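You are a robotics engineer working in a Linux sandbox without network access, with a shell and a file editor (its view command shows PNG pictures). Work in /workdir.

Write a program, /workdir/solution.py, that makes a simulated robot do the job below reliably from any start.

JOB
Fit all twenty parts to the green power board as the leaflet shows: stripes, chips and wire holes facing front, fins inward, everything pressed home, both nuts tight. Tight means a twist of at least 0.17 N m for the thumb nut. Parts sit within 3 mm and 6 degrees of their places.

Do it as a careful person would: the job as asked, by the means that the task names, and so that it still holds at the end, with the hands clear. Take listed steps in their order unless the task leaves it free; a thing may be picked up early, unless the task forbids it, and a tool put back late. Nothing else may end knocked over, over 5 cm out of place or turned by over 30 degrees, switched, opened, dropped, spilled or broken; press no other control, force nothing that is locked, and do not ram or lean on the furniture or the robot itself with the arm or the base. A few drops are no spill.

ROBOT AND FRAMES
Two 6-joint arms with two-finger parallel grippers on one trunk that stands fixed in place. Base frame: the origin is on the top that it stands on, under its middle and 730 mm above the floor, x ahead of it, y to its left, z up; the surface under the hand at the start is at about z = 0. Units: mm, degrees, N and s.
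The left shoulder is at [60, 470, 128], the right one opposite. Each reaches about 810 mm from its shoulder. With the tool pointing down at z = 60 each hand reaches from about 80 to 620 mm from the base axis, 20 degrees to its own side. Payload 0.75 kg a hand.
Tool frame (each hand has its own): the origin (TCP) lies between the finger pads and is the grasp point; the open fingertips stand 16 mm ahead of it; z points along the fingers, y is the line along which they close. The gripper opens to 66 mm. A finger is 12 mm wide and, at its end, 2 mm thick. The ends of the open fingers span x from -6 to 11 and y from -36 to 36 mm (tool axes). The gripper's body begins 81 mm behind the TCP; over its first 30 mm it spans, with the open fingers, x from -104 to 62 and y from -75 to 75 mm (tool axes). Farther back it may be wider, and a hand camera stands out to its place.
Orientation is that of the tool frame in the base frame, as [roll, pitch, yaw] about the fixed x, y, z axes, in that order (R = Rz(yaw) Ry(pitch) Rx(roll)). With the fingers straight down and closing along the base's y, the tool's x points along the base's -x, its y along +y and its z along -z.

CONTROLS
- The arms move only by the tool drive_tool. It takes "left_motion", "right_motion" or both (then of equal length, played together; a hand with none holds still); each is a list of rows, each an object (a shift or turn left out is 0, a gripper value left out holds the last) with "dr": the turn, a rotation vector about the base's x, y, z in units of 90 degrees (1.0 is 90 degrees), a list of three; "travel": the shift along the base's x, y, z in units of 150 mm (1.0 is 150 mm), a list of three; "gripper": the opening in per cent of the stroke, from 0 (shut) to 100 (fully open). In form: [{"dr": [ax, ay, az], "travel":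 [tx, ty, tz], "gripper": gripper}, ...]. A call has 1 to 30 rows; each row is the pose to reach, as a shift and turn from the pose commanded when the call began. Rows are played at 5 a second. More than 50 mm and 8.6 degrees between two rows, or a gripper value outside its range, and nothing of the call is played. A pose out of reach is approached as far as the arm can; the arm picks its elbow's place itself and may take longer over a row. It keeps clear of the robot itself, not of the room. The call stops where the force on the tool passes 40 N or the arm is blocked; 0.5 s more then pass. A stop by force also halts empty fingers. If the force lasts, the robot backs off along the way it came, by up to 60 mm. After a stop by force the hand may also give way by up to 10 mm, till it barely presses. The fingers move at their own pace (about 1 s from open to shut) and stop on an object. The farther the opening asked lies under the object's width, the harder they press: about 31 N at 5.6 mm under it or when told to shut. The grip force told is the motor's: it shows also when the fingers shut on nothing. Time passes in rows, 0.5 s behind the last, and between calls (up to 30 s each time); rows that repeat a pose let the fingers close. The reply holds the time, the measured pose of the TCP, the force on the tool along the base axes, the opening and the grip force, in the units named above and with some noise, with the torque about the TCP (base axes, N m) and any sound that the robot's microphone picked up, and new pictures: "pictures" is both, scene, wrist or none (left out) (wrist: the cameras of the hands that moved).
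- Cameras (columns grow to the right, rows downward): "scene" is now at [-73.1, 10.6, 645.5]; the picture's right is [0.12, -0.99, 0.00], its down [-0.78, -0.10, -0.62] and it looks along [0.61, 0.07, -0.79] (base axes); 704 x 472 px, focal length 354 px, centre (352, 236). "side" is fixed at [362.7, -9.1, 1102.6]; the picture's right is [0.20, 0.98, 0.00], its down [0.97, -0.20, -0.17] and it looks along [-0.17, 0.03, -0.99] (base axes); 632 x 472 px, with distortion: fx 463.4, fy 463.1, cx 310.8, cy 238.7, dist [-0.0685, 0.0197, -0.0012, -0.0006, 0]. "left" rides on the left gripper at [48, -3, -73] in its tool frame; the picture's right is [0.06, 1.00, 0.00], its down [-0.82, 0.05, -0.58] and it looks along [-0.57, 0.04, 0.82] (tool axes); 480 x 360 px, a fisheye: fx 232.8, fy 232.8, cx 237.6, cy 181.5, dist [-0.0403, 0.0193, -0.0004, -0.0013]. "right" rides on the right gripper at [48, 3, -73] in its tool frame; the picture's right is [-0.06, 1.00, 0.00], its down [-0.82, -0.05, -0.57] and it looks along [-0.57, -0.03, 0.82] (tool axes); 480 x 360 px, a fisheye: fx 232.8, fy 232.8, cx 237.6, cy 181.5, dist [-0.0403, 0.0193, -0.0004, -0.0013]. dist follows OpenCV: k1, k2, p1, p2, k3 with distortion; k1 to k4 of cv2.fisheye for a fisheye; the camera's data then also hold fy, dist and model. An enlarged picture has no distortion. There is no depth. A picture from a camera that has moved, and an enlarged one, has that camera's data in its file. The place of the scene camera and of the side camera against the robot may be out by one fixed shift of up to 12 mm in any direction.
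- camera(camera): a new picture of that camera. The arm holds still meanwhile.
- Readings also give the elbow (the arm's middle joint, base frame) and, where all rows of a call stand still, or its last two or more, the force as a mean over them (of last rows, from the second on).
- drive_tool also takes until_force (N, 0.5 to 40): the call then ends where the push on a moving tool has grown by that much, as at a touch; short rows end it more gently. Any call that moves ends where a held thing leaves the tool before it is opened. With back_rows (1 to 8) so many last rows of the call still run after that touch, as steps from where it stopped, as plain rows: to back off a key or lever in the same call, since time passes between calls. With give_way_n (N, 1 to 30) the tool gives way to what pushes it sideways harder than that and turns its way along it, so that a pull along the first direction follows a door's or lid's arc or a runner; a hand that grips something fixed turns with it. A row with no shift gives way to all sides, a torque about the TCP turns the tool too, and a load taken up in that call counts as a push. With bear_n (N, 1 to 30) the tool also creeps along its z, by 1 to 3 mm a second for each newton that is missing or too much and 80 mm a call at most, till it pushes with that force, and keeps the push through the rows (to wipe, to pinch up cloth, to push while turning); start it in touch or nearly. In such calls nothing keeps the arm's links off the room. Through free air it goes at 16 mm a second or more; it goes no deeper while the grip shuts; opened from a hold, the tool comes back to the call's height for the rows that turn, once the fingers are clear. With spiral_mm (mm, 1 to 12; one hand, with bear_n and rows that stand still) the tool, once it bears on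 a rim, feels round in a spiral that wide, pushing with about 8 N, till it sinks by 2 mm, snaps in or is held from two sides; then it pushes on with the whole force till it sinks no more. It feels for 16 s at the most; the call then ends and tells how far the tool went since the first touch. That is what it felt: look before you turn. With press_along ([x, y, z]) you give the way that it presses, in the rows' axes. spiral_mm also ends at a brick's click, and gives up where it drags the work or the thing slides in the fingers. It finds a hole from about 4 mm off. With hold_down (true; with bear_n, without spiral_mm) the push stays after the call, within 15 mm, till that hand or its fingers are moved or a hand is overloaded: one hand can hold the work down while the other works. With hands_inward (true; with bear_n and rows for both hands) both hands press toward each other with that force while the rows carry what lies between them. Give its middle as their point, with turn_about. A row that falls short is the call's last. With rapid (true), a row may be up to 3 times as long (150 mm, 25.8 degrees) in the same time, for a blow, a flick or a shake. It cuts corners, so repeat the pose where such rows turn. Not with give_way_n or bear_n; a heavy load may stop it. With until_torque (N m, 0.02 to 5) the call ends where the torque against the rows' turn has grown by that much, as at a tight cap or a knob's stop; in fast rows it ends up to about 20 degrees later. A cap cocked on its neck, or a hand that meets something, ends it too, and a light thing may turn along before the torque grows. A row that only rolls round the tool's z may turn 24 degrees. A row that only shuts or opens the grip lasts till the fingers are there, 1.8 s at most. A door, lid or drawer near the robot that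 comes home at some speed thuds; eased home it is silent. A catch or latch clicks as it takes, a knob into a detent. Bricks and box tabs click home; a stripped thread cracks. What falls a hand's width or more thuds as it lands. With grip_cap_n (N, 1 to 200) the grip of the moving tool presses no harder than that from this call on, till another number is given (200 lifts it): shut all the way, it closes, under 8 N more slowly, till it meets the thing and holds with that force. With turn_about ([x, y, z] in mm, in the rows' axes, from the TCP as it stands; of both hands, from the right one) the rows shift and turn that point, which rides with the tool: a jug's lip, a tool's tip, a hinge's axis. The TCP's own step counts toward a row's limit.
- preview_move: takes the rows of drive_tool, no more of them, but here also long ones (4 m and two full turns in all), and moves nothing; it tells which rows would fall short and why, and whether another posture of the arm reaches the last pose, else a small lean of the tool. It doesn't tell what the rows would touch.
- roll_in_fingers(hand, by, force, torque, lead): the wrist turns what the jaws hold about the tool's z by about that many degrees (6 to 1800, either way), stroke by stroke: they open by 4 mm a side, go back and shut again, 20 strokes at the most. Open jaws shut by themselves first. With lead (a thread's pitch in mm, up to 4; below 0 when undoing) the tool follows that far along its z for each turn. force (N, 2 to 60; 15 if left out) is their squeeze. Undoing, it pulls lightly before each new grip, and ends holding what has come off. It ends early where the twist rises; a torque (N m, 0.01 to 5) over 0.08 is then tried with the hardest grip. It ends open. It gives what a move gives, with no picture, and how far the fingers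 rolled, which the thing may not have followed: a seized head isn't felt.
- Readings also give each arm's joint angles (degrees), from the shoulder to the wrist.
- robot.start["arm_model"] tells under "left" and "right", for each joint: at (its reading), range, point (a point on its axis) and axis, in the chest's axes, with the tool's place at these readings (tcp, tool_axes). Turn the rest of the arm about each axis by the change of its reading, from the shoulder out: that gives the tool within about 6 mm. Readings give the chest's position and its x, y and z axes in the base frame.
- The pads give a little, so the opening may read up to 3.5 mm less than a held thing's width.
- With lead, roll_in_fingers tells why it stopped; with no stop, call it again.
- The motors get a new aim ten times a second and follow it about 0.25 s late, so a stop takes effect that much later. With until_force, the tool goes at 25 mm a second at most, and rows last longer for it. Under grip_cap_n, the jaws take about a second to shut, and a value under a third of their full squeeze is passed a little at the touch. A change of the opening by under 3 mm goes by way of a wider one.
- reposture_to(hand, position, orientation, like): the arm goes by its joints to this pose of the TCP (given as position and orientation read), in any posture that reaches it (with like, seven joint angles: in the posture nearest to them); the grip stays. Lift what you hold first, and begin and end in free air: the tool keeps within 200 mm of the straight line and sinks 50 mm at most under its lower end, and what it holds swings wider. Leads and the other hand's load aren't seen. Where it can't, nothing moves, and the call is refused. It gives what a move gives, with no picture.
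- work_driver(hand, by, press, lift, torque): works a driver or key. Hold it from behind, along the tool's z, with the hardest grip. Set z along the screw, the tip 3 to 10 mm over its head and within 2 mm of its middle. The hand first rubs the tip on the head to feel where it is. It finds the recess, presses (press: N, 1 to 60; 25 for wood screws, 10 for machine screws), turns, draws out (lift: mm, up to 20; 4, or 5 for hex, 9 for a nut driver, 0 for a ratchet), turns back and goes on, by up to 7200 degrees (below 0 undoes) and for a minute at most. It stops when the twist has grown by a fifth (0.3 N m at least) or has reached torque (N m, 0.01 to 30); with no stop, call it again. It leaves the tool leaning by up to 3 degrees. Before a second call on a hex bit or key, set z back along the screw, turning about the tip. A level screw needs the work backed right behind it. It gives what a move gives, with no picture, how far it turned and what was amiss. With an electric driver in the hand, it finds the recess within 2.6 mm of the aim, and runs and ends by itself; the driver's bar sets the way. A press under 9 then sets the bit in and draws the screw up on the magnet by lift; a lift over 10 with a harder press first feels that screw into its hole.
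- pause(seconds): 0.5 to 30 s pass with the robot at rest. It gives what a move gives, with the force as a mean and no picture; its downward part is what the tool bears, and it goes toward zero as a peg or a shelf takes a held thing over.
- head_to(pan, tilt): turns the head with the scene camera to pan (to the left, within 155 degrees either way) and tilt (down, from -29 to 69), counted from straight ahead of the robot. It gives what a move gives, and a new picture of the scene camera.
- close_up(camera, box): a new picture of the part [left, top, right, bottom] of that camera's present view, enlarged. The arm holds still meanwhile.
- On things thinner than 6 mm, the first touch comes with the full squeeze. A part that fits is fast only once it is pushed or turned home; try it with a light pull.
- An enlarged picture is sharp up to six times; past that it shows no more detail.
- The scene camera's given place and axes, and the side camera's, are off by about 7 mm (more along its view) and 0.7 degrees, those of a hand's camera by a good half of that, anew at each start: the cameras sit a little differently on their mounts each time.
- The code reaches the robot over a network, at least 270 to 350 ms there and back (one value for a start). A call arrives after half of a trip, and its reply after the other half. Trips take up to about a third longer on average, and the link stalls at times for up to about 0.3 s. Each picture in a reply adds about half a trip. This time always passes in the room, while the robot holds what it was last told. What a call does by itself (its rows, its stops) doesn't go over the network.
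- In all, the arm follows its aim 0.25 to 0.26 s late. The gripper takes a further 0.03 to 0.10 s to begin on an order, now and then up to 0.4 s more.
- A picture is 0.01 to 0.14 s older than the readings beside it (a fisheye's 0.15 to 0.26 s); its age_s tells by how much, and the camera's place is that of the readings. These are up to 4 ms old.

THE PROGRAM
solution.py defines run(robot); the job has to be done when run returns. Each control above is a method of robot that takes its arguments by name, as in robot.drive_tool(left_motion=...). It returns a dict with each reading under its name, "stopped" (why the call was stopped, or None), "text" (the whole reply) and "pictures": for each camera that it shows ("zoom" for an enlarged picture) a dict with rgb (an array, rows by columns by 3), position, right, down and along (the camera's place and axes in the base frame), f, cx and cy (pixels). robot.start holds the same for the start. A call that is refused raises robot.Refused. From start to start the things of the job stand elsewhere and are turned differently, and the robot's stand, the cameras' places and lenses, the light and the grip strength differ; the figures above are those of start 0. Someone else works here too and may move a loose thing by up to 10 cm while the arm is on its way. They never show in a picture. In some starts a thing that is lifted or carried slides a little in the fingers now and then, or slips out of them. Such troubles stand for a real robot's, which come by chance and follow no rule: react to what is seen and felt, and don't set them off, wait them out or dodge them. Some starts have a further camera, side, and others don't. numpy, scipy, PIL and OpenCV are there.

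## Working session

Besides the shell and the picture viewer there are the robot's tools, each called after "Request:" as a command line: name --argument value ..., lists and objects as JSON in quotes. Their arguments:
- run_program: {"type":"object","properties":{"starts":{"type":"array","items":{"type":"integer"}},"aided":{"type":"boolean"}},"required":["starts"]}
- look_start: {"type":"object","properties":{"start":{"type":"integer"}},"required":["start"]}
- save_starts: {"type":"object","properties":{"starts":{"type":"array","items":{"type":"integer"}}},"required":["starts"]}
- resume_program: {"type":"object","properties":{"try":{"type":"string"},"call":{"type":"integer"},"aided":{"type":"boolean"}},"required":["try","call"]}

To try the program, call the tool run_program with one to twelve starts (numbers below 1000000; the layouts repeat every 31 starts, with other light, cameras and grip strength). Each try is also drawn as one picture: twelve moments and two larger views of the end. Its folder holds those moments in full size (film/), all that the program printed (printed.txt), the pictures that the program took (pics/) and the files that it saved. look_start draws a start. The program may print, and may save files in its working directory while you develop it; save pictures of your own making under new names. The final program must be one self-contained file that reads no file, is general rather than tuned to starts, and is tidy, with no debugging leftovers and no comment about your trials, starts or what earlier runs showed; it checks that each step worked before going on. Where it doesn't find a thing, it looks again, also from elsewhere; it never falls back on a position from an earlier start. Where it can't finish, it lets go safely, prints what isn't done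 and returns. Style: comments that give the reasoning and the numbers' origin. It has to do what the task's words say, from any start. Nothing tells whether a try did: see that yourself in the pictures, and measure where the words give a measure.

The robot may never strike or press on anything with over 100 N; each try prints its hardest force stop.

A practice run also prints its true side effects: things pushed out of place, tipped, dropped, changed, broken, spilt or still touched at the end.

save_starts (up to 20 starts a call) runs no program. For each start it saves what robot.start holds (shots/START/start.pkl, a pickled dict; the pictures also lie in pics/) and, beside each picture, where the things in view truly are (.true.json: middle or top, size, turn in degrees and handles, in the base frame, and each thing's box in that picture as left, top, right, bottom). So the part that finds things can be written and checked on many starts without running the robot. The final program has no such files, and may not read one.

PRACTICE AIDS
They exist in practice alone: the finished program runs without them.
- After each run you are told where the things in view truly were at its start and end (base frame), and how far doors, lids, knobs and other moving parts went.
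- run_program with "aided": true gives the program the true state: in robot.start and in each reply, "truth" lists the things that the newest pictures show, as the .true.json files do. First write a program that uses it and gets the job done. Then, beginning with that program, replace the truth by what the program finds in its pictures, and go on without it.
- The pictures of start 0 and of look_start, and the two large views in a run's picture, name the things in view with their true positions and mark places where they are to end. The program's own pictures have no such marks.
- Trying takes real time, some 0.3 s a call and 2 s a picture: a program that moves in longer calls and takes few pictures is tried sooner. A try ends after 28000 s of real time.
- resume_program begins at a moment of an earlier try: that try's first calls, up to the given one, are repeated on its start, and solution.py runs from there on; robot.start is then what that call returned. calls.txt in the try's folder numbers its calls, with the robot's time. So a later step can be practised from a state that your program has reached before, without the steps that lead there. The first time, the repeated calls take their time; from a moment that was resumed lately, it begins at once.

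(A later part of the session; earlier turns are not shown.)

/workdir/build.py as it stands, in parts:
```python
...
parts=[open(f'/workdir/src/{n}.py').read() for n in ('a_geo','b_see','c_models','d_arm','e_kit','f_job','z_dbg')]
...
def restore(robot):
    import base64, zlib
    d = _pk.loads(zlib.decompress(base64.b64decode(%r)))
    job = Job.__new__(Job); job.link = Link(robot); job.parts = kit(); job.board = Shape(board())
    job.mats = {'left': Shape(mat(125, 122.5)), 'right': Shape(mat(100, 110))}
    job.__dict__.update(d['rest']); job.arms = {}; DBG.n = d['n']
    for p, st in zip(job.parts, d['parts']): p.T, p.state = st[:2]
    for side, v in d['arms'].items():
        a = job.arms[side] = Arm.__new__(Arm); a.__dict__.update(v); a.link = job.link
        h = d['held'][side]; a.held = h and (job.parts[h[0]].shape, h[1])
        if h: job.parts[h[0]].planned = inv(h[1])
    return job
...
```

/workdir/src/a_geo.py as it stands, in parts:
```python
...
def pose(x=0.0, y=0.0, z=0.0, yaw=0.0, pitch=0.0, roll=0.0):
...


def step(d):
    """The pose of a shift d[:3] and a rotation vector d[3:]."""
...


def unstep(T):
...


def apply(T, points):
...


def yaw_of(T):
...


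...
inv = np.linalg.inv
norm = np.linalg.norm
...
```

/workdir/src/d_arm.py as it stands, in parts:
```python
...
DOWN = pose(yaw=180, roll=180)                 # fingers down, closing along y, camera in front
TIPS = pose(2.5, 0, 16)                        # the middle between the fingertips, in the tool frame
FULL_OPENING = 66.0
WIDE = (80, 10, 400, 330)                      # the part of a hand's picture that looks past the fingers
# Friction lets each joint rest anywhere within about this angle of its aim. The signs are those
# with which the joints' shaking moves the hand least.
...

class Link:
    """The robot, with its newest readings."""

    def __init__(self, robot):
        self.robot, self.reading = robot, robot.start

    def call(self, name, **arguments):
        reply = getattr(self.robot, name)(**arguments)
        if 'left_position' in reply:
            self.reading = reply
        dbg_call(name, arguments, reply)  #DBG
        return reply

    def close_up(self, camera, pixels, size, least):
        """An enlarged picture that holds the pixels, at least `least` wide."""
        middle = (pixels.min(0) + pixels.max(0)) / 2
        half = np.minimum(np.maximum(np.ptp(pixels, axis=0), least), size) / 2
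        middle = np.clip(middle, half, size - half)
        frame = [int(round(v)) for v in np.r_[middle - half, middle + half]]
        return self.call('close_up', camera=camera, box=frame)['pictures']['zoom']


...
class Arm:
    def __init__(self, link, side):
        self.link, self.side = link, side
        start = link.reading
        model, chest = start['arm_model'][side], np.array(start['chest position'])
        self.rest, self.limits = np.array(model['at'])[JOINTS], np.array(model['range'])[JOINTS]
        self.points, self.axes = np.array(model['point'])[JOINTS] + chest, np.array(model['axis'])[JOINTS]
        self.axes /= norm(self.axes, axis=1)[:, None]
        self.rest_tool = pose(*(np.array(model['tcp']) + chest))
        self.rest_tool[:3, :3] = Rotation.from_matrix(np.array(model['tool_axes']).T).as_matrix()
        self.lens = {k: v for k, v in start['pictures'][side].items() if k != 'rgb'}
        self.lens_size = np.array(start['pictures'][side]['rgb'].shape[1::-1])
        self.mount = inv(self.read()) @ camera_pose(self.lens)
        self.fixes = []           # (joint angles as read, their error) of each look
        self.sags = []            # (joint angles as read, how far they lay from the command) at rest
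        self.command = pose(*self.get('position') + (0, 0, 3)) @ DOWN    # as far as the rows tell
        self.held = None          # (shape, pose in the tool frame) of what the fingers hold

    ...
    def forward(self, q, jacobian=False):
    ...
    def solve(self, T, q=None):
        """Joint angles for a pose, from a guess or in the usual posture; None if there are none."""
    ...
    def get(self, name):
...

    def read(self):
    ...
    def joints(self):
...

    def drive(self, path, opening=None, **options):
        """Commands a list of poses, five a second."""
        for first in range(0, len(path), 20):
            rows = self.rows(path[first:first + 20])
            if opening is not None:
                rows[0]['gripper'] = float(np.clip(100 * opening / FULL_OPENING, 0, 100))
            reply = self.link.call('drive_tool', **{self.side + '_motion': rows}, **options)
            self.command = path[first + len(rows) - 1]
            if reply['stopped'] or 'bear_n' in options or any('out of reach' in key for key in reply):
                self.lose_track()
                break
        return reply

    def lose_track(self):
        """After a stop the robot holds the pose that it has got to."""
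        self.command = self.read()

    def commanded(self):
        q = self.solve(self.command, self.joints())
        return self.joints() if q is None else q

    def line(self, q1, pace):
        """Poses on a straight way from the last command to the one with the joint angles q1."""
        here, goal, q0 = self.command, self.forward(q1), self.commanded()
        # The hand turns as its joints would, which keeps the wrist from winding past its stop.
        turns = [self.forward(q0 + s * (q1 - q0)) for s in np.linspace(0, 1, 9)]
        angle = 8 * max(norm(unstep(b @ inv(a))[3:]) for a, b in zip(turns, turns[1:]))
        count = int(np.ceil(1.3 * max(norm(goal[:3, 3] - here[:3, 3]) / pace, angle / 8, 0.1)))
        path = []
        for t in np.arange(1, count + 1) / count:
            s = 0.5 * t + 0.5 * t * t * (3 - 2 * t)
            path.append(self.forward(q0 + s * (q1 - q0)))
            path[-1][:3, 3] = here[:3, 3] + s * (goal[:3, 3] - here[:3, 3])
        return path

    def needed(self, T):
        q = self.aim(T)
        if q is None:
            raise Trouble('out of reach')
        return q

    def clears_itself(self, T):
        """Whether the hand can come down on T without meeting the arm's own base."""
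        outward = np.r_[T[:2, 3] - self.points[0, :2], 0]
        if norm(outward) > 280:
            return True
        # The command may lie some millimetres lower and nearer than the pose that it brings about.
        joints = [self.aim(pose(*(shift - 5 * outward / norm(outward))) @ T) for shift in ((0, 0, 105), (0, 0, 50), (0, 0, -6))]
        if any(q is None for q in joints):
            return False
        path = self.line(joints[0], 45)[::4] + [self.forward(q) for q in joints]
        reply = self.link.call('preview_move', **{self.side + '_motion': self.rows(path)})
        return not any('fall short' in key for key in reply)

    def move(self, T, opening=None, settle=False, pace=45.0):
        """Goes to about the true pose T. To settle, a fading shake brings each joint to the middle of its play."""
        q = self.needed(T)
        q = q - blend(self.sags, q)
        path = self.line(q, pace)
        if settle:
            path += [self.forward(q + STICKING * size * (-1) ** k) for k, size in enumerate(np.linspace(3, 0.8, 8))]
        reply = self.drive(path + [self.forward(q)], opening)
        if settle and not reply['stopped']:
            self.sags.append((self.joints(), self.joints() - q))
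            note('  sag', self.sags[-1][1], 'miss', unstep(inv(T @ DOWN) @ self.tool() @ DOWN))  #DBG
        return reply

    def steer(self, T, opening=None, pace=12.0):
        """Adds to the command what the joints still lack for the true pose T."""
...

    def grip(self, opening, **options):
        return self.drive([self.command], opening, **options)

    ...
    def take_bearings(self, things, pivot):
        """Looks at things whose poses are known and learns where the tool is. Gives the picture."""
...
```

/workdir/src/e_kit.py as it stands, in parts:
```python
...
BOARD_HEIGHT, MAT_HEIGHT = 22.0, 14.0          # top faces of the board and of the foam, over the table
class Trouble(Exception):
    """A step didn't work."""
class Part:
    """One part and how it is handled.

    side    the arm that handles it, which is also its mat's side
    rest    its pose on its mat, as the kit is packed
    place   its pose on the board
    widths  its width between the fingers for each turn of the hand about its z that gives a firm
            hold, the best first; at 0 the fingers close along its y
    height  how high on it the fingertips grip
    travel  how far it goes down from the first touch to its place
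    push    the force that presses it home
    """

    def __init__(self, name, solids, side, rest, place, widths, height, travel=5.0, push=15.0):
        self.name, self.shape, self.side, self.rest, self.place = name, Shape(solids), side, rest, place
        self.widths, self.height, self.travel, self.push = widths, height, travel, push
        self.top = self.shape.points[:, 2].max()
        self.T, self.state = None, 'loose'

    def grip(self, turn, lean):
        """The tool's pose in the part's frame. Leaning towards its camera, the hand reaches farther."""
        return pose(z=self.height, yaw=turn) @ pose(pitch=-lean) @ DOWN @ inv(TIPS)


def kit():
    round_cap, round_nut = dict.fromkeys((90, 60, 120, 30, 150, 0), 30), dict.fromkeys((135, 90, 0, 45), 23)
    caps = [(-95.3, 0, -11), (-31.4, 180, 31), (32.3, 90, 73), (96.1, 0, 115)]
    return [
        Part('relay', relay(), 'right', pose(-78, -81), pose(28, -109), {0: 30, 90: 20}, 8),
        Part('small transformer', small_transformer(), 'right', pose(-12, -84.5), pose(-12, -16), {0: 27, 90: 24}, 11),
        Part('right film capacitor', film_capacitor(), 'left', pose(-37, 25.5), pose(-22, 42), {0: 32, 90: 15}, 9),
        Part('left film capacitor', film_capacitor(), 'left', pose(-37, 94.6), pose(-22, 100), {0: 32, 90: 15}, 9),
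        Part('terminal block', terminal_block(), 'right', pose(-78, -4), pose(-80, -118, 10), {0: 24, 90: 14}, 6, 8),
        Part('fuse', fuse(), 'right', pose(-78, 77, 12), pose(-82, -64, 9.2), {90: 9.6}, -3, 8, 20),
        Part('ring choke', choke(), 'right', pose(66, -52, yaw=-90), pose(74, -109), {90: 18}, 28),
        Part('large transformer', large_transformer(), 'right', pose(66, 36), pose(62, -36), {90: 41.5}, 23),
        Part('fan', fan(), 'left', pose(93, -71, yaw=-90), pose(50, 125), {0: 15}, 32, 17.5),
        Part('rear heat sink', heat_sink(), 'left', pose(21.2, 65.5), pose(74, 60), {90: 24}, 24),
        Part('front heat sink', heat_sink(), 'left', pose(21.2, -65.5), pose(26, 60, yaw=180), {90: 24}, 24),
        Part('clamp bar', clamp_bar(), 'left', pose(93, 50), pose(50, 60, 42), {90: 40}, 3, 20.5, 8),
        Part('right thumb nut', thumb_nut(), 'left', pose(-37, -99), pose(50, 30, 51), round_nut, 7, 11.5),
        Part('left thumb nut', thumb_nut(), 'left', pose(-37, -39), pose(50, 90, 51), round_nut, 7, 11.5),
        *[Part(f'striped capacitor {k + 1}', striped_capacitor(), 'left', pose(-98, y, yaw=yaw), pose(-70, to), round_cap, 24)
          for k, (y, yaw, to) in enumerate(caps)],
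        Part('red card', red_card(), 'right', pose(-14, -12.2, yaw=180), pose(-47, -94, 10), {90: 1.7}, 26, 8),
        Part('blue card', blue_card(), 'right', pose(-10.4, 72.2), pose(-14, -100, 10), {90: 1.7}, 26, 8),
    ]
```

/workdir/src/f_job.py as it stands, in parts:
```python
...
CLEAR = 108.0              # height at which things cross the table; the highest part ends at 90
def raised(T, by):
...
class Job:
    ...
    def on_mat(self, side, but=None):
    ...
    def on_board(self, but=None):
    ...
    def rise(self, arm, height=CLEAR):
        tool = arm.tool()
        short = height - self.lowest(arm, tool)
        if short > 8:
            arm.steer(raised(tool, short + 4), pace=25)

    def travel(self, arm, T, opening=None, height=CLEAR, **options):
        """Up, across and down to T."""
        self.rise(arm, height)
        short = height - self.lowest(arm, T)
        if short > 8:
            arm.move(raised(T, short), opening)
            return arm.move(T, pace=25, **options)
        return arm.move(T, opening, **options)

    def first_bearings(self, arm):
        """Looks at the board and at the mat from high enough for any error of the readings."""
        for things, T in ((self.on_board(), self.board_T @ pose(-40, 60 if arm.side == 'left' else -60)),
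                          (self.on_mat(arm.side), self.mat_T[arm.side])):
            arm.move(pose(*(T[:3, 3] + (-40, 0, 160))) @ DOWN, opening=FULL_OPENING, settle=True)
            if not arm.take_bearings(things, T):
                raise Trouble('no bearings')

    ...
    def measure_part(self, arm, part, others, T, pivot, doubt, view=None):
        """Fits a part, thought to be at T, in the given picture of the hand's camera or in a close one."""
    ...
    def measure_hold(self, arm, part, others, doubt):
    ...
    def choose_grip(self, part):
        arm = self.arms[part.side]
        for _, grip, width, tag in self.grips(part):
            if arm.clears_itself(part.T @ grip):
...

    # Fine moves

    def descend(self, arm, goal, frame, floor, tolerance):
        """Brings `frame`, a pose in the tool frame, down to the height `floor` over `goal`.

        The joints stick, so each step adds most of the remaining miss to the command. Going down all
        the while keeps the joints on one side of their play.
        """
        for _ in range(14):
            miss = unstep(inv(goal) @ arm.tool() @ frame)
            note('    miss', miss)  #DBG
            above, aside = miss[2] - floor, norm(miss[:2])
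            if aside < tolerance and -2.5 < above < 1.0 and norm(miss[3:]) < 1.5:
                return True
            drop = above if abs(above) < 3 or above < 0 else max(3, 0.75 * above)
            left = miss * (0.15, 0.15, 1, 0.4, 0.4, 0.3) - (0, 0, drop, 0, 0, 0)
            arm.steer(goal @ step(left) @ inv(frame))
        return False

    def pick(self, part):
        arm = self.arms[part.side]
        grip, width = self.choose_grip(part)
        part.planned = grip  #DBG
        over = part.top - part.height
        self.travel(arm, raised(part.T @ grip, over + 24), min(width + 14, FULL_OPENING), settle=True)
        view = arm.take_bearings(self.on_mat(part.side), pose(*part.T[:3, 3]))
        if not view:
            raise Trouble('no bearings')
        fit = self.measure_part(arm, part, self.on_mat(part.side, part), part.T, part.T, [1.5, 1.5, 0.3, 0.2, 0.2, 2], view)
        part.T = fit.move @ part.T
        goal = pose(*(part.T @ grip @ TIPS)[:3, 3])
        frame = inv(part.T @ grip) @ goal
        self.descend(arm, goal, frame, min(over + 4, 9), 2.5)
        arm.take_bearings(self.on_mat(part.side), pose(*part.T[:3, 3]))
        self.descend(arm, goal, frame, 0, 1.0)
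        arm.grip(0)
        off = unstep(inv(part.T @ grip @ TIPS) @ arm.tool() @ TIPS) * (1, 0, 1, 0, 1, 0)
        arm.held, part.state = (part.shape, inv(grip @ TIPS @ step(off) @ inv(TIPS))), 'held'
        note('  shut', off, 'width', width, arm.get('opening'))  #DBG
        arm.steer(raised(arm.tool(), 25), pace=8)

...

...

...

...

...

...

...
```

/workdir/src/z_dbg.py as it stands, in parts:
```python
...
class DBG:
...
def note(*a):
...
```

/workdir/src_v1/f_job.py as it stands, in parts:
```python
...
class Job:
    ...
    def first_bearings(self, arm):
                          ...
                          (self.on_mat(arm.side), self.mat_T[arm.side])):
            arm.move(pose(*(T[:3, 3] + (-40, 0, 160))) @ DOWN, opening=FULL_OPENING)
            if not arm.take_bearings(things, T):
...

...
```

```bash
cd /workdir && cp -r src src_v2 && python - <<'E'
s=open('/workdir/src/d_arm.py').read()
a=s.index("# Friction lets each joint"); b=s.index("class Link:")
s=s[:a]+'''# Friction stops each joint this far short of its aim (the shoulder's share grows with the reach),
# and the arm's weight pulls the joints off their aims by about the second set of angles.
PLAY, PLAY_PER_MM = np.array([0.1, 0.3, 0.4, 0.2, 0.25, 0.2]), np.array([0, 0.0015, 0, 0, 0, 0])
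USUAL_SAG = np.array([0, 0.7, 0.55, -0.1, -0.2, 0])
# The joints' springs in N mm per square degree, so that force x (mm per degree) / this is degrees.
STIFFNESS = np.array([13.0, 80.0, 70.0, 10.0, 11.0, 3.2])


'''+s[b:]
s=s.replace('''        self.sags = []            # (joint angles as read, how far they lay from the command) at rest
''','''        self.sag, self.sags = USUAL_SAG, []      # as it is now, and (joint angles, sag) at earlier stops
''')
a=s.index("    def drive(self"); b=s.index("    def needed(self")
s=s[:a]+'''    def drive(self, path, opening=None, **options):
        """Commands a list of poses, five a second. Gives the last reply, with all that was heard."""
        heard = ''
        for first in range(0, len(path), 25):
            rows = self.rows(path[first:first + 25])
            if opening is not None:
                rows[0]['gripper'] = float(np.clip(100 * opening / FULL_OPENING, 0, 100))
            reply = self.link.call('drive_tool', **{self.side + '_motion': rows}, **options)
            heard += str(reply.get('heard', ''))
            self.command = path[first + len(rows) - 1]
            if reply['stopped'] or 'bear_n' in options or any('out of reach' in key for key in reply):
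                self.command = self.read()          # after a stop the robot holds the pose that it has got to
                break
        self.heard += heard
        return reply

    def commanded(self):
        q = self.solve(self.command, self.joints())
        return self.joints() if q is None else q

    def between(self, q0, q1, share):
        """A pose on the straight way. The hand turns as its joints would, so the wrist can't wind past its stop."""
        T = self.forward(q0 + share * (q1 - q0))
        T[:3, 3] = (1 - share) * self.forward(q0)[:3, 3] + share * self.forward(q1)[:3, 3]
        return T

    def line(self, q0, q1, pace):
        """Rows from q0 to q1 that start and end gently, at most `pace` mm and 8 degrees apart."""
        marks = [self.between(q0, q1, s) for s in np.linspace(0, 1, 9)]
        angle = 8 * max(norm(unstep(b @ inv(a))[3:]) for a, b in zip(marks, marks[1:]))
        count = int(np.ceil(1.3 * max(norm(marks[-1][:3, 3] - marks[0][:3, 3]) / pace, angle / 8, 0.1)))
        return [self.between(q0, q1, 0.5 * t + 0.5 * t * t * (3 - 2 * t)) for t in np.arange(1, count + 1) / count]

'''+s[b:]
s=s.replace("path = self.line(joints[0], 45)[::4]","path = self.line(self.commanded(), joints[0], 45)[::4]")
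a=s.index("    def move(self"); b=s.index("    def grip(self")
s=s[:a]+'''    def lead(self, q, change):
        """What a command needs beyond the angles q for the joints to go on the way of `change`."""
        reach = norm(self.forward(q)[:2, 3] - self.points[0, :2])
        return np.clip(change / 0.1, -1, 1) * (PLAY + PLAY_PER_MM * reach) - self.sag

    def move(self, T, opening=None, pace=45.0, free=True):
        """Goes straight to the true pose T.

        The first row takes up the joints' play, so that all of them set off together. A short move
        through `free` air shows how far the sag was misjudged.
        """
        q0, q1 = self.joints(), self.needed(T)
        early, late = self.solve(self.between(q0, q1, 0.05), q0), self.solve(self.between(q0, q1, 0.95), q1)
        if early is None or late is None:
            raise Trouble('out of reach')
        start = q0 + self.lead(q0, 20 * (early - q0))
        far = np.abs(q1 - q0)[:3].max() > 15
        if far:
            self.sags.append((q0, self.sag))
            weights = [np.exp(-0.5 * (norm((q - q1)[1:3]) / 15) ** 2) for q, _ in self.sags]
            self.sag = np.average([USUAL_SAG] + [sag for _, sag in self.sags], 0, [0.1] + weights)
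        path = self.line(self.commanded(), start, 45) + self.line(start, q1 + self.lead(q1, 20 * (q1 - late)), pace)
        reply = self.drive(path + path[-1:] * int(far), opening)
        if free and not far and not reply['stopped']:
            self.sag = self.sag + 0.5 * np.minimum(np.abs(q1 - q0) / 0.1, 1) * np.clip(self.joints() - q1, -0.6, 0.6)
        note('    moved', unstep(inv(T @ DOWN) @ self.tool() @ DOWN), 'sag', self.sag, 'far' if far else '')  #DBG
        return reply

    def press(self, force, point, opening=None):
        """Bears down on what it touches with about this force, at a point given in the tool frame.

        Each joint is bent by just what that force asks of it, so that nothing is pushed sideways.
        """
        q = self.joints()
        tool, jacobian = self.forward(q, True)
        lever = apply(tool, point) - tool[:3, 3]
        sinking = -(jacobian[2] + np.radians(np.cross(jacobian[3:].T, lever)[:, 2]))
        goal = q - self.sag + force * sinking / STIFFNESS
        path = self.line(self.commanded(), goal, 5)
        return self.drive(path + path[-1:] * 2, opening)

    def roll(self, angle, pace=20.0, **options):
        """Turns the last joint alone, clockwise from above for a positive angle."""
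        turns = np.linspace(0, angle, int(np.ceil(abs(angle) / pace)) + 1)[1:]
        return self.drive([self.command @ pose(yaw=a) for a in turns], **options)

'''+s[b:]
s=s.replace("        self.held = None  ","        self.heard = ''           # sounds since this was last emptied\n        self.held = None  ")
open('/workdir/src/d_arm.py','w').write(s)

s=open('/workdir/src/f_job.py').read()
s=s.replace("arm.steer(raised(tool, short + 4), pace=25)","arm.move(raised(tool, short + 4), pace=25)")
s=s.replace("opening=FULL_OPENING, settle=True)","opening=FULL_OPENING)")
s=s.replace("def travel(self, arm, T, opening=None, height=CLEAR, **options):","def travel(self, arm, T, opening=None, height=CLEAR):").replace("return arm.move(T, pace=25, **options)","return arm.move(T, pace=25)").replace("return arm.move(T, opening, **options)","return arm.move(T, opening)")
a=s.index("    # Fine moves")
s=s[:a]+'''    # Fine moves

    def home_in(self, arm, goal, frame, aside, tries=3):
        """Moves until `frame`, a pose in the tool frame, is within `aside` of `goal` and 2 mm of its height."""
        for _ in range(tries):
            arm.move(goal @ inv(frame), pace=12)
            miss = unstep(inv(goal) @ arm.tool() @ frame)
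            if norm(miss[:2]) < aside and abs(miss[2]) < 2:
                break

    def sight(self, arm, part):
        """Looks at the mat and at the part that is to be picked from it."""
        view = arm.take_bearings(self.on_mat(part.side), pose(*part.T[:3, 3]))
        if not view:
            raise Trouble('no bearings')
        fit = self.measure_part(arm, part, self.on_mat(part.side, part), part.T, part.T, [1.5, 1.5, 0.3, 0.2, 0.2, 2], view)
        return fit

    def pick(self, part):
        arm = self.arms[part.side]
        grip, width = self.choose_grip(part)
        part.planned = grip  #DBG
        over = part.top - part.height
        self.travel(arm, raised(part.T @ grip, over + 24), min(width + 14, FULL_OPENING))
        fit = self.sight(arm, part)
        if fit.quality < 0.45:
            raise Trouble('not where it stood')
        part.T = fit.move @ part.T
        goal = pose(*(part.T @ grip @ TIPS)[:3, 3])
        frame = inv(part.T @ grip) @ goal
        self.home_in(arm, raised(goal, min(over + 4, 9)), frame, 3)
        self.sight(arm, part)
        self.home_in(arm, goal, frame, 1.3)
        arm.grip(0)
        off = unstep(inv(part.T @ grip @ TIPS) @ arm.tool() @ TIPS) * (1, 0, 1, 0, 1, 0)
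        arm.held, part.state = (part.shape, inv(grip @ TIPS @ step(off) @ inv(TIPS))), 'held'
        note('  shut', off, 'width', width, arm.get('opening'))  #DBG
        arm.move(raised(arm.tool(), 25), pace=8, free=False)
        self.check_hold(arm)

    def check_hold(self, arm):
        if arm.get('opening') < 0.3:
            raise Trouble('lost from the fingers')

    def sight_place(self, arm, part, doubt):
        self.check_hold(arm)
        if not arm.take_bearings(self.on_board(), pose(*(self.board_T @ part.place)[:2, 3], BOARD_HEIGHT)):
            raise Trouble('no bearings')
        self.measure_hold(arm, part, self.on_board(), doubt)

    def bring(self, part):
        arm, place = self.arms[part.side], self.board_T @ part.place
        self.travel(arm, raised(place, part.travel + 24) @ inv(arm.held[1]))
        self.sight_place(arm, part, [1.5, 0.8, 3, 1.5, 3, 1.5])

    def miss(self, arm, part):
        return unstep(inv(self.board_T @ part.place) @ arm.tool() @ arm.held[1])

    def sink(self, arm, part):
        """Lowers the part step by step till it is home or stands on something. Gives its height then."""
        height = self.miss(arm, part)[2]
        while True:
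            goal = max(height - 7, part.stop - 1)
            arm.move(raised(self.board_T @ part.place, goal) @ inv(arm.held[1]), pace=5, free=False)
            before, height = height, self.miss(arm, part)[2]
            note('    sink', self.miss(arm, part), arm.get('force'))  #DBG
            if height < part.stop + 1 or before - height < 2 or height - goal > 4:
                return height

    def insert(self, part):
        arm, place = self.arms[part.side], self.board_T @ part.place
        for spiral in (3, 4, 5):
            self.home_in(arm, raised(place, part.travel + 8), arm.held[1], 2)
            self.sight_place(arm, part, [0.7, 0.5, 1.5, 1, 1.5, 1])
            self.home_in(arm, raised(place, part.travel + 4), arm.held[1], 0.8, 4)
            arm.heard = ''
            if self.sink(arm, part) > part.travel - 2.5:
                arm.drive([arm.command] * 3, bear_n=10, spiral_mm=spiral, press_along=[0, 0, -1])
                note('    SPIRAL', self.miss(arm, part))  #DBG
            if self.miss(arm, part)[2] < part.travel - 2:
                self.sink(arm, part)
                for force in (part.push, 1.5 * part.push, 2 * part.push):
                    arm.press(force, arm.held[1][:3, 3])
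                    note('    pressed', force, self.miss(arm, part), arm.get('mean force'), arm.heard)  #DBG
                    if 'snap' in arm.heard or not part.snaps:
                        break
                arm.press(4, arm.held[1][:3, 3])
                self.measure_hold(arm, part, self.on_board(), [0.7, 0.5, 1.5, 1, 2, 1])
                note('    SEATED', self.miss(arm, part), arm.heard)  #DBG
                if self.miss(arm, part)[2] < part.stop + 2:
                    return
            note('    RETRY')  #DBG
            arm.move(raised(arm.tool(), part.travel + 10 - self.miss(arm, part)[2]), pace=6, free=False)
            self.sight_place(arm, part, [1.5, 0.8, 3, 1.5, 3, 1.5])
        raise Trouble('would not go in')

    def let_go(self, part):
        arm = self.arms[part.side]
        arm.grip(arm.get('opening') + 9)
        arm.held, part.T, part.state = None, self.board_T @ part.place, 'fitted'
        arm.move(raised(arm.tool(), part.top - part.height + 12), pace=10, free=False)

    def inspect(self, part):
        arm, place = self.arms[part.side], self.board_T @ part.place
        view = arm.take_bearings(self.on_board(), pose(*place[:2, 3], BOARD_HEIGHT))
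        fit = self.measure_part(arm, part, self.on_board(part), place, place, [1, 1, 2, 2, 2, 2], view)
        note('RESULT', part.name, 'q%.2f' % fit.quality, fit.step)  #DBG
'''
open('/workdir/src/f_job.py','w').write(s)

s=open('/workdir/src/e_kit.py').read()
s=s.replace('''    push    the force that presses it home
''','''    push    the force that presses it home
    snaps   whether it is heard to snap in
    stop    how far over its place it comes to rest when pressed: a nut is screwed down the rest
''')
s=s.replace("travel=5.0, push=15.0):","travel=6.0, push=10.0, snaps=False, stop=0.0):").replace("self.widths, self.height, self.travel, self.push = widths, height, travel, push\n","self.widths, self.height, self.travel = widths, height, travel\n        self.push, self.snaps, self.stop = push, snaps, stop\n")
s=s.replace("{0: 32, 90: 15}, 9)","{0: 32, 90: 15}, 9, push=15)").replace("{0: 24, 90: 14}, 6, 8)","{0: 24, 90: 14}, 5, 8, 15, True)").replace("{90: 9.6}, -3, 8, 20)","{90: 9.6}, -4, 7, 15, True)")
s=s.replace("round_nut, 7, 11.5)","round_nut, 6, 11.5, 6, stop=4.5)").replace("round_cap, 24)","round_cap, 24, 6.5, 15, True)").replace("26, 8)","25, 8, 15, True)").replace("{90: 40}, 3, 20.5, 8)","{90: 40}, 2.5, 20.5, 8)")
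open('/workdir/src/e_kit.py','w').write(s)
s=open('/workdir/build.py').read()
s=s.replace("a.link = job.link\n","a.link = job.link\n        if 'sag' not in v: a.sag, a.sags, a.heard = USUAL_SAG, [], ''\n")
open('/workdir/build.py','w').write(s)
E
cat > exp/e7.py <<'E'
def run(robot):
    job = restore(robot); part = job.parts[12]; arm = job.arms['left']
    place = job.board_T @ part.place
    job.insert(part)
    arm.held = None
    def look():
        view = arm.take_bearings(job.on_board(), pose(*place[:2, 3], 22))
        T = raised(place, look.z)
        fit = job.measure_part(arm, part, job.on_board(), T, T, [0.3, 0.3, 1.5, 0.5, 0.5, 0.1]); look.z += fit.step[2]
        note('    nut at', look.z, fit.step)
    def tips():
        t = inv(place) @ arm.tool() @ pose(z=16); return np.r_[t[:3, 3], t[:2, 2] * 57.3]
    look.z = 4.5
    for stroke in range(10):
        if stroke:
            goal = pose(*apply(place, (0, 0, look.z + 5.5)), yaw_of(arm.tool() @ DOWN))
            job.home_in(arm, goal, pose(z=16) @ DOWN, 1.2)
            arm.grip(0, grip_cap_n=12)
            arm.press(2, (0, 0, 16))
        q0 = arm.joints()[5]; t0 = tips()
        r = arm.roll(150 + q0, until_torque=0.12)
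        note('ROLLED', arm.joints()[5] - q0, arm.get('ft_torque'), arm.get('force'), t0, tips())
        if r['stopped']:
            look()
            arm.grip(0, grip_cap_n=200)
            for k in range(8):
                r = arm.roll(2 if k < 6 else 15, pace=1.5)
                note('  TIGHTEN', arm.joints()[5], arm.commanded()[5], arm.get('ft_torque'))
            arm.grip(32); look()
            return
        arm.grip(32)
        arm.press(0, (0, 0, 16))
        arm.roll(arm.joints()[5] - 150); note('  back', tips())
        look()
E
python build.py exp/e7.py runs/013_start7/s0232_over12.state
```

```text
(no output)
```

Request:
resume_program --try "013_start7" --call 232

```text
start 7: the program ran to its end; ended at 500 s after 96 calls; force stops 0; side effects: none; picture: runs/020_start7/film.png
truly, at the start (base frame, mm): transistor heat sink middle [333.0, 425.0, 32.0], turned -92.0 degrees; transistor heat sink middle [328.0, 294.0, 32.0], turned -92.0 degrees; cooling fan middle [397.0, 286.0, 39.0], turned -2.0 degrees; clamp bar middle [401.0, 407.0, 19.0], turned -92.0 degrees; film capacitor middle [273.0, 456.0, 24.0], turned -92.0 degrees; film capacitor middle [271.0, 387.0, 24.0], turned -92.0 degrees; large transformer middle [374.0, -266.0, 33.0], turned -94.0 degrees; small transformer middle [289.0, -381.0, 24.0], turned -94.0 degrees; ring choke middle [369.0, -353.0, 31.0], turned -4.0 degrees; relay middle [223.0, -373.0, 22.0], turned -94.0 degrees; thumb nut middle [268.0, 323.0, 22.0], turned -92.0 degrees; thumb nut middle [266.0, 263.0, 22.0], turned -92.0 degrees; striped capacitor middle [212.0, 459.0, 34.0], turned -92.0 degrees; striped capacitor middle [210.0, 396.0, 34.0], turned -2.0 degrees; striped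 capacitor middle [207.0, 332.0, 34.0], turned 88.0 degrees; striped capacitor middle [205.0, 269.0, 34.0], turned -92.0 degrees
truly, at the end (base frame, mm): transistor heat sink middle [387.0, 80.0, 40.0], turned -90.0 degrees; transistor heat sink middle [334.0, 80.0, 40.0], turned 90.0 degrees; cooling fan middle [360.0, 145.0, 47.0], turned 90.0 degrees; clamp bar middle [360.0, 81.0, 68.0], turned -91.0 degrees; film capacitor middle [268.0, 458.0, 24.0], turned -92.0 degrees; film capacitor middle [265.0, 389.0, 24.0], turned -92.0 degrees; large transformer middle [374.0, -266.0, 33.0], turned -94.0 degrees; small transformer middle [289.0, -381.0, 24.0], turned -94.0 degrees; ring choke middle [369.0, -353.0, 31.0], turned -4.0 degrees; relay middle [223.0, -373.0, 22.0], turned -94.0 degrees; thumb nut middle [263.0, 324.0, 22.0], turned -92.0 degrees; thumb nut middle [360.0, 50.0, 81.0], turned -127.0 degrees; striped capacitor middle [206.0, 461.0, 34.0], turned -92.0 degrees; striped capacitor middle [204.0, 397.0, 34.0], turned -2.0 degrees; striped capacitor middle [202.0, 333.0, 34.0], turned 88.0 degrees; striped capacitor middle [200.0, 270.0, 34.0], turned -92.0 degrees
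```

```bash
cd /workdir && grep -v "bearings\|fit part" runs/020_start7/log.txt | grep -v "drive l [0-9]*  \[.*[0-9] *$" | sed -E 's/ \+- \[.*//; s/\[ +/[/g; s/  +/ /g; s/([0-9]\.[0-9][0-9])[0-9]+/\1/g' | cut -c1-190
```

```text
233 333s moved [-1.16 -0.88 -2.42 -0.16 -0. 0.04] sag [0.01 0.6 0.85 -0.05 -0.5 0.03] 
234 334s moved [-1.67 -0.1 -3.73 -0.08 0.3 0.04] sag [0.01 0.57 1.15 0.01 -0.74 0.04] 
235 335s moved [-1.89 0.05 -0.78 0.01 0.5 0.02] sag [0.01 0.57 1.23 0.04 -0.57 0.04] 
237 335s hold [-0.08 0.04 0.06 -0.51 -1.13 -0.26]
238 338s moved [-0.51 -0.17 -1.8 0.03 0.22 -0.19] sag [0.03 0.62 1.31 0.04 -0.59 -0.04] 
239 339s moved [0.08 0.04 -0.64 -0.19 0.4 0.05] sag [0.03 0.62 1.31 0.04 -0.59 -0.04] 
239 339s sink [-0.09 0.03 6.09 0.16 0.42 0.04] [0.4 -1.7 3.4]
240 341s moved [0.03 -0.09 1.49 0.02 0.02 0.15] sag [0.03 0.62 1.31 0.04 -0.59 -0.04] 
240 341s sink [-0.02 -0.08 4.99 0.03 -0. 0.15] [7.9 -9.6 4. ]
241 342s moved [0.09 -0.03 1.6 0.03 -0.08 0.15] sag [0.03 0.62 1.31 0.04 -0.59 -0.04] 
241 342s sink [0.1 -0.1 5.1 -0.03 -0.08 0.15] [-3. 4.6 -0.8]
242 344s pressed 6 [0.09 -0.08 5.09 0.03 -0. 0.15] [-1.27 2.09 4.12] 
244 345s hold [-0.23 0.01 0.19 -0.48 -3.66 -0.5 ]
244 345s SEATED [0.35 -0.39 5.01 -1.78 -1.78 0.41] 
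245 348s drive l 9 {'until_torque': 0.12} [360.7, 54.5, 98.7] F [-11.2, 12.1, -0.9] o 21.7 32.5 
245 348s ROLLED -159.88 [0. -0.15 0.07] [-11.2 12.1 -0.9] [1. -1.14 10.77 -1.2 0.24] [2.47 0.94 9.73 -2.15 1.49]
248 356s back [0.67 1.16 12.32 -1.56 2.18]
250 356s nut at 4.33 [0.09 0.01 -0.16 -0.47 0.11 0. ]
251 359s moved [0.73 -0.79 -2.62 0.17 -1. 0.1 ] sag [0.03 0.92 1.01 -0.16 -0.29 -0. ] 
252 360s moved [0.11 0.58 -2.48 0.14 -0.41 0.12] sag [0.05 1.08 0.97 -0.21 -0.2 0.11] 
253 361s moved [0.22 0.68 -2.58 0.13 -0.31 0.12] sag [0.09 1.2 1.01 -0.24 -0.2 0.21] 
254 364s drive l 1 {'grip_cap_n': 12} [362.3, 55.2, 96.1] F [4.2, -7.7, -0.8] o 21.3 9.3 
256 369s drive l 15 {'until_torque': 0.12} [360.5, 54.8, 96.0] F [-5.1, 6.7, -3.8] o 21.0 10.2 
256 369s ROLLED -298.88 [-0.25 -0.13 0.09] [-5.1 6.7 -3.8] [-0.27 0.53 7.87 -0.22 0.19] [2.14 0.92 7.08 -0.65 -0.01]
259 377s back [-1.75 0.81 8.04 -0.47 0.56]
261 377s nut at 3.58 [0.07 -0.02 -0.75 -0.35 0.07 -0. ]
262 379s moved [0.4 1. 0.06 0.24 -0.49 -0.31] sag [0.12 1.32 0.8 -0.26 0.1 0.14] 
263 381s drive l 1 {'grip_cap_n': 12} [362.3, 54.6, 97.7] F [3.1, -5.3, -1.2] o 22.0 9.6 
265 387s drive l 15 {'until_torque': 0.12} [361.6, 54.2, 97.1] F [-4.7, 6.7, -2.8] o 22.0 9.9 
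265 387s ROLLED -298.52 [-0.25 -0.12 -0.01] [-4.7 6.7 -2.8] [-0.07 -0.28 9.58 0.19 -0.08] [3.4 0.25 8.22 -0.05 -0.37]
268 395s back [0.28 -0.7 8.69 0.29 -0.17]
270 395s nut at 2.98 [0.18 -0.11 -0.6 -0.35 -0.04 0. ]
271 397s moved [-0.61 0.12 2.35 -0.14 0.1 -0.21] sag [0.14 1.29 0.69 -0.29 0.21 0.1 ] 
272 399s moved [-0.91 0.01 -0.22 -0.14 0.39 0.11] sag [0.15 1.22 0.84 -0.26 -0.07 0.15] 
273 400s drive l 1 {'grip_cap_n': 12} [362.3, 54.3, 95.9] F [-0.6, 2.1, 5.1] o 22.0 10.3 
275 406s drive l 15 {'until_torque': 0.12} [363.2, 53.4, 95.6] F [2.2, -4.4, -4.6] o 20.6 9.6 
275 406s ROLLED -299.49 [0.25 0.05 0.02] [2.2 -4.4 -4.6] [0.11 -0.65 7.84 0.23 -0.17] [5.09 -0.64 6.78 0.12 -0.77]
278 414s back [1.17 0.38 5.74 0.14 -0.08]
280 414s nut at 2.31 [0.74 0.45 -0.67 -0.28 -0.21 -0. ]
281 416s moved [0.29 0.38 0.34 -0.01 -0.13 0.09] sag [0.17 1.22 0.83 -0.29 0.01 0.21] 
282 418s drive l 1 {'grip_cap_n': 12} [362.4, 53.9, 96.8] F [-0.7, 0.2, 0.5] o 22.0 9.6 
284 424s drive l 15 {'until_torque': 0.12} [362.5, 54.0, 96.4] F [1.1, -3.2, -0.3] o 22.0 9.8 
284 424s ROLLED -299.08 [0.01 0.15 0.03] [1.1 -3.2 -0.3] [-0.03 -1.03 8.69 0.16 -0.35] [4.29 -0.03 7.57 -0.17 -0.65]
287 431s back [0.48 0.46 7.48 -0.06 -0.07]
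289 431s nut at 1.57 [0.13 -0.03 -0.74 -0.34 -0.2 -0. ]
290 433s moved [-0.08 -1.46 0.92 -0. 0.17 0.3 ] sag [0.09 1.22 0.78 -0.25 0.02 0.27] 
291 435s moved [0.18 -0.23 0.09 -0.2 -0.13 -0.21] sag [0.12 1.22 0.78 -0.36 0.03 0.21] 
292 436s drive l 1 {'grip_cap_n': 12} [362.3, 55.2, 93.9] F [3.7, -4.6, 1.0] o 22.0 10.1 
294 443s drive l 15 {'until_torque': 0.12} [362.3, 53.9, 93.7] F [-0.9, 0.5, -0.9] o 20.6 8.9 
294 443s ROLLED -298.34 [-0.24 -0.04 0.03] [-0.9 0.5 -0.9] [0.16 0.41 5.68 0.21 0.05] [4.14 -0.14 4.88 0.11 -0.76]
297 450s back [-0.55 2.08 4.75 -0.14 0.32]
299 450s nut at 0.99 [0.11 -0.01 -0.58 -0.41 0.03 0. ]
300 452s moved [-0.07 -0.28 2.41 0.05 -0.11 0.09] sag [0.11 1.25 0.49 -0.36 0.25 0.23] 
301 454s moved [0.19 0.73 -1.88 0.04 -0.01 -0.1 ] sag [0.12 1.23 0.7 -0.36 0.07 0.21] 
302 456s drive l 1 {'grip_cap_n': 12} [362.2, 55.3, 92.7] F [6.2, -7.1, -0.9] o 22.0 9.9 
304 462s drive l 15 {'until_torque': 0.12} [361.4, 54.1, 92.8] F [-1.8, 3.1, -0.7] o 22.0 9.9 
304 462s ROLLED -299.30 [-0.14 -0.01 0. ] [-1.8 3.1 -0.7] [0.08 0.53 4.52 0.07 -0.08] [3.2 0.09 3.97 -0.03 -0.6 ]
307 468s back [-2.29 0.68 2.74 -0.52 -0.14]
309 468s nut at 0.27 [0.34 -0.06 -0.72 -0.34 -0.06 -0. ]
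310 471s moved [0.72 1.91 -1.72 0.15 -0.1 0.29] sag [0.12 1.14 1. -0.32 -0.08 0.32] 
311 472s moved [-0.75 0.47 1.6 0.13 -0.09 -0.22] sag [0.15 1.22 0.72 -0.3 0.2 0.23] 
312 474s drive l 1 {'grip_cap_n': 12} [362.4, 53.7, 95.2] F [-5.9, 8.3, -0.3] o 22.4 9.9 
314 480s drive l 15 {'until_torque': 0.12} [366.6, 55.4, 95.8] F [-0.6, 2.0, -0.1] o 21.0 9.1 stopped in row 14 (left hand): the torque grew by the amount asked; the commanded pose is now th
314 480s ROLLED -255.62 [-0.11 -0.05 -0.09] [-0.6 2. -0.1] [0.07 -1.07 7.09 -0.02 -0.01] [7.39 1.82 6.97 0.41 -0.54]
316 480s nut at -0.00 [0.24 0.13 -0.28 0.11 -0.31 0. ]
317 483s drive l 1 {'grip_cap_n': 200} [366.6, 55.4, 95.8] F [2.9, -2.0, 1.4] o 20.3 31.7 
318 484s TIGHTEN -107.81 -108.68 [0.08 -0.17 0.13]
319 485s TIGHTEN -109.50 -110.68 [0.01 -0.02 0.14]
320 486s TIGHTEN -111.52 -112.68 [0.26 0.08 0.21]
321 488s TIGHTEN -113.40 -114.68 [0.05 -0.02 0.17]
322 489s TIGHTEN -115.76 -116.68 [0.18 -0.04 0.19]
323 490s TIGHTEN -117.63 -118.68 [0.01 -0.01 0.17]
324 494s TIGHTEN -132.27 -133.68 [0.02 -0.06 0.27]
325 496s TIGHTEN -147.38 -148.68 [0.19 -0.01 0.31]
328 498s nut at -0.12 [0.19 -0.05 -0.12 -0.24 -0.11 0.01]
```

```bash
cd /workdir && python - <<'E'
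s=open('exp/e7.py').read()
s=s.replace("arm.grip(0, grip_cap_n=12)","arm.grip(0)").replace("until_torque=0.12","until_torque=0.15").replace("look.z + 5.5","look.z + 6.5")
a=s.index("        if r['stopped']:"); b=s.index("        arm.grip(32)\n        arm.press(0")
s=s[:a]+'''        if last:
            for k in range(24):
                r = arm.roll(6, pace=2)
                note('  TIGHTEN', '%.1f %.2f' % (arm.joints()[5], arm.commanded()[5] - arm.joints()[5]), arm.get('ft_torque'), arm.get('opening'), arm.get('position'), arm.heard)
            arm.grip(32); look()
            return
        r = arm.roll(150 + q0, until_torque=0.15)
        note('ROLLED', arm.joints()[5] - q0, '%.2f' % (arm.commanded()[5] - arm.joints()[5]), arm.get('ft_torque'), arm.get('force'), t0, tips())
        last = bool(r['stopped']) and look.z < 1.2
'''+s[b:]
s=s.replace('''        r = arm.roll(150 + q0, until_torque=0.15)
        note('ROLLED', arm.joints()[5] - q0, arm.get('ft_torque'), arm.get('force'), t0, tips())
''','').replace("look.z = 4.5","look.z = 4.5; last = False")
open('exp/e7.py','w').write(s)
E
python build.py exp/e7.py runs/013_start7/s0232_over12.state
```

```text
(no output)
```

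Request:
resume_program --try "013_start7" --call 232

```text
start 7: the program ran to its end; ended at 529 s after 117 calls; force stops 0; side effects: none; picture: runs/021_start7/film.png
truly, at the start (base frame, mm): transistor heat sink middle [333.0, 425.0, 32.0], turned -92.0 degrees; transistor heat sink middle [328.0, 294.0, 32.0], turned -92.0 degrees; cooling fan middle [397.0, 286.0, 39.0], turned -2.0 degrees; clamp bar middle [401.0, 407.0, 19.0], turned -92.0 degrees; film capacitor middle [273.0, 456.0, 24.0], turned -92.0 degrees; film capacitor middle [271.0, 387.0, 24.0], turned -92.0 degrees; large transformer middle [374.0, -266.0, 33.0], turned -94.0 degrees; small transformer middle [289.0, -381.0, 24.0], turned -94.0 degrees; ring choke middle [369.0, -353.0, 31.0], turned -4.0 degrees; relay middle [223.0, -373.0, 22.0], turned -94.0 degrees; thumb nut middle [268.0, 323.0, 22.0], turned -92.0 degrees; thumb nut middle [266.0, 263.0, 22.0], turned -92.0 degrees; striped capacitor middle [212.0, 459.0, 34.0], turned -92.0 degrees; striped capacitor middle [210.0, 396.0, 34.0], turned -2.0 degrees; striped capacitor middle [207.0, 332.0, 34.0], turned 88.0 degrees; striped capacitor middle [205.0, 269.0, 34.0], turned -92.0 degrees
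truly, at the end (base frame, mm): transistor heat sink middle [387.0, 80.0, 40.0], turned -90.0 degrees; transistor heat sink middle [334.0, 80.0, 40.0], turned 90.0 degrees; cooling fan middle [360.0, 145.0, 47.0], turned 90.0 degrees; clamp bar middle [359.0, 81.0, 68.0], turned -90.0 degrees; film capacitor middle [268.0, 458.0, 24.0], turned -92.0 degrees; film capacitor middle [265.0, 389.0, 24.0], turned -92.0 degrees; large transformer middle [374.0, -266.0, 33.0], turned -94.0 degrees; small transformer middle [289.0, -381.0, 24.0], turned -94.0 degrees; ring choke middle [369.0, -353.0, 31.0], turned -4.0 degrees; relay middle [223.0, -373.0, 22.0], turned -94.0 degrees; thumb nut middle [263.0, 324.0, 22.0], turned -92.0 degrees; thumb nut middle [360.0, 50.0, 81.0], turned -119.0 degrees; striped capacitor middle [206.0, 461.0, 34.0], turned -92.0 degrees; striped capacitor middle [204.0, 397.0, 34.0], turned -2.0 degrees; striped capacitor middle [202.0, 333.0, 34.0], turned 88.0 degrees; striped capacitor middle [200.0, 270.0, 34.0], turned -92.0 degrees
```

```bash
cd /workdir; grep "ROLLED\|nut at\|TIGHT\|stopped\|heard" runs/021_start7/log.txt | sed -E 's/ \+- \[.*//; s/\[ +/[/g; s/  +/ /g; s/([0-9]\.[0-9][0-9])[0-9]+/\1/g' | cut -c1-170
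```

```text
245 349s ROLLED -159.69 -0.57 [0.08 -0.08 0.04] [-5.7 7.5 5.7] [1.34 -0.96 10.57 -1.37 0.49] [2.44 0.8 9.71 -2.27 1.75]
250 356s nut at 4.42 [0.06 -0.06 -0.08 -0.4 0.06 -0. ]
256 369s ROLLED -298.30 -0.91 [-0.03 0.01 0.03] [2.7 -3.9 0.8] [-0.15 -0.28 10.07 -0.07 -0.13] [3.57 0.02 9.48 -0.23 -0.51]
261 377s nut at 3.46 [0.09 0.03 -0.95 -0.36 0.02 0. ]
265 386s ROLLED -299.01 -0.96 [-0.37 -0.13 0.03] [-3.8 5. -5.6] [0.06 -0.04 11.69 0.21 0.08] [3.32 0.27 10.18 0.06 -0.32]
270 393s nut at 3.01 [0. -0.07 -0.45 -0.26 -0.12 0. ]
274 403s ROLLED -299.27 -0.26 [-0.16 -0.03 0.06] [-2.8 2.7 -5.5] [-0.02 0.01 10.82 0.21 0.2 ] [3.41 0.22 9.31 0. -0.5 ]
279 410s nut at 2.12 [0.13 0.12 -0.89 -0.42 0.11 0. ]
284 421s ROLLED -298.66 -0.65 [-0.27 -0.01 0.03] [-3.7 4.3 -7.8] [0.31 -0.02 8.81 -0.05 -0.27] [3.62 0.01 7.47 -0.38 -0.89]
289 429s nut at 1.48 [0.21 -0.04 -0.64 -0.31 -0.12 -0. ]
294 439s ROLLED -299.25 -0.53 [-0.16 -0.09 0.03] [-3.5 5.3 -4.4] [0.33 0.52 8.26 -0.15 -0.1 ] [2.85 0.56 7.24 -0.62 -0.68]
299 447s nut at 0.96 [0.17 -0.03 -0.52 -0.41 -0.13 0. ]
303 456s ROLLED -299.51 -0.84 [-0.11 -0.09 0.03] [0. 0.1 0.7] [0.12 -0.4 7.18 -0.26 0.28] [3.56 0.27 5.71 -0.66 -0.24]
308 463s nut at 0.32 [0.09 -0.01 -0.64 -0.49 0. 0. ]
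312 473s drive l 15 {'until_torque': 0.15} [361.7, 53.3, 92.8] F [0.5, -0.8, -0.2] o 20.3 32.9 stopped in row 13 (left hand): the torque grew by the amount asked; the com
312 473s ROLLED -236.52 0.00 [0.16 0.15 -0.22] [0.5 -0.8 -0.2] [0.59 -0.06 5.01 0.29 -0.09] [1.67 -0.17 4.06 -0.14 -0.88]
317 480s nut at 0.13 [0.05 -0.22 -0.19 -0.38 -0. 0. ]
323 491s TIGHTEN 144.2 -0.58 [-0.02 -0.1 0.02] 0.0 [362.3 47.8 126.2] 
324 492s TIGHTEN 138.7 -1.12 [-0.12 -0.08 0.04] 0.0 [362.4 47.5 126.1] 
325 494s TIGHTEN 132.5 -0.92 [0.2 0.05 -0.01] 0.0 [361.4 47.8 126. ] 
326 495s TIGHTEN 126.5 -0.83 [0.1 0. 0. ] 0.0 [361.8 48. 126.7] 
327 497s TIGHTEN 120.7 -1.04 [-0.15 -0.08 0. ] 0.0 [362.6 48.3 126.9] 
328 499s TIGHTEN 114.5 -0.93 [-0.18 -0.08 0.02] 0.0 [363.1 48. 126.3] 
329 500s TIGHTEN 108.6 -0.97 [-0.2 -0.11 0.01] 0.0 [363.8 47.9 126. ] 
330 502s TIGHTEN 102.6 -1.02 [0.12 0.18 0.03] 0.0 [363.3 47.6 125.2] 
331 503s TIGHTEN 96.8 -1.17 [0.11 0.04 0.02] 0.0 [362.9 48. 126.1] 
332 505s TIGHTEN 91.0 -1.41 [0.06 -0.03 0.04] 0.0 [362.8 47.8 125.1] 
333 506s TIGHTEN 84.9 -1.32 [0.04 -0.02 0.01] 0.0 [362.8 47.5 124.9] 
334 508s TIGHTEN 78.8 -1.21 [-0.04 -0.11 0. ] 0.0 [363.2 47.8 124. ] 
335 509s TIGHTEN 73.1 -1.49 [0.14 0.08 0. ] 0.0 [362.9 47.5 123.8] 
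336 511s TIGHTEN 67.3 -1.70 [-0.1 0. -0.01] 0.0 [362.5 48.4 122.9] 
337 512s TIGHTEN 61.3 -1.73 [0.19 0.07 0.03] 0.0 [363.2 47.8 120.5] 
338 514s TIGHTEN 55.3 -1.69 [0.15 0.12 0.04] 0.0 [362.9 47.9 120.3] 
339 515s TIGHTEN 49.2 -1.63 [0.15 0.13 0.08] 0.0 [363.2 47.1 120.2] 
340 517s TIGHTEN 43.4 -1.81 [0.1 0.08 0.01] 0.0 [362.6 47.6 120.1] 
341 518s TIGHTEN 37.1 -1.53 [0.2 0.12 0.03] 0.0 [362.7 47.7 117.6] 
342 520s TIGHTEN 31.2 -1.61 [-0.03 -0.01 0. ] 0.0 [362.7 47.7 117.7] 
343 521s TIGHTEN 25.4 -1.83 [0.04 0.07 -0.01] 0.0 [362.8 47.6 118. ] 
344 523s TIGHTEN 19.2 -1.57 [0.2 0.1 0.02] 0.0 [362.9 47.5 116.4] 
345 524s TIGHTEN 13.6 -2.00 [0.2 0.04 0.03] 0.0 [362.6 47.9 115.7] 
346 526s TIGHTEN 7.3 -1.64 [0.12 -0.02 -0.01] 0.0 [362. 47.5 114.5] 
349 527s nut at -0.39 [-0.12 0.15 -0.54 0.56 0.51 -0. ]
```

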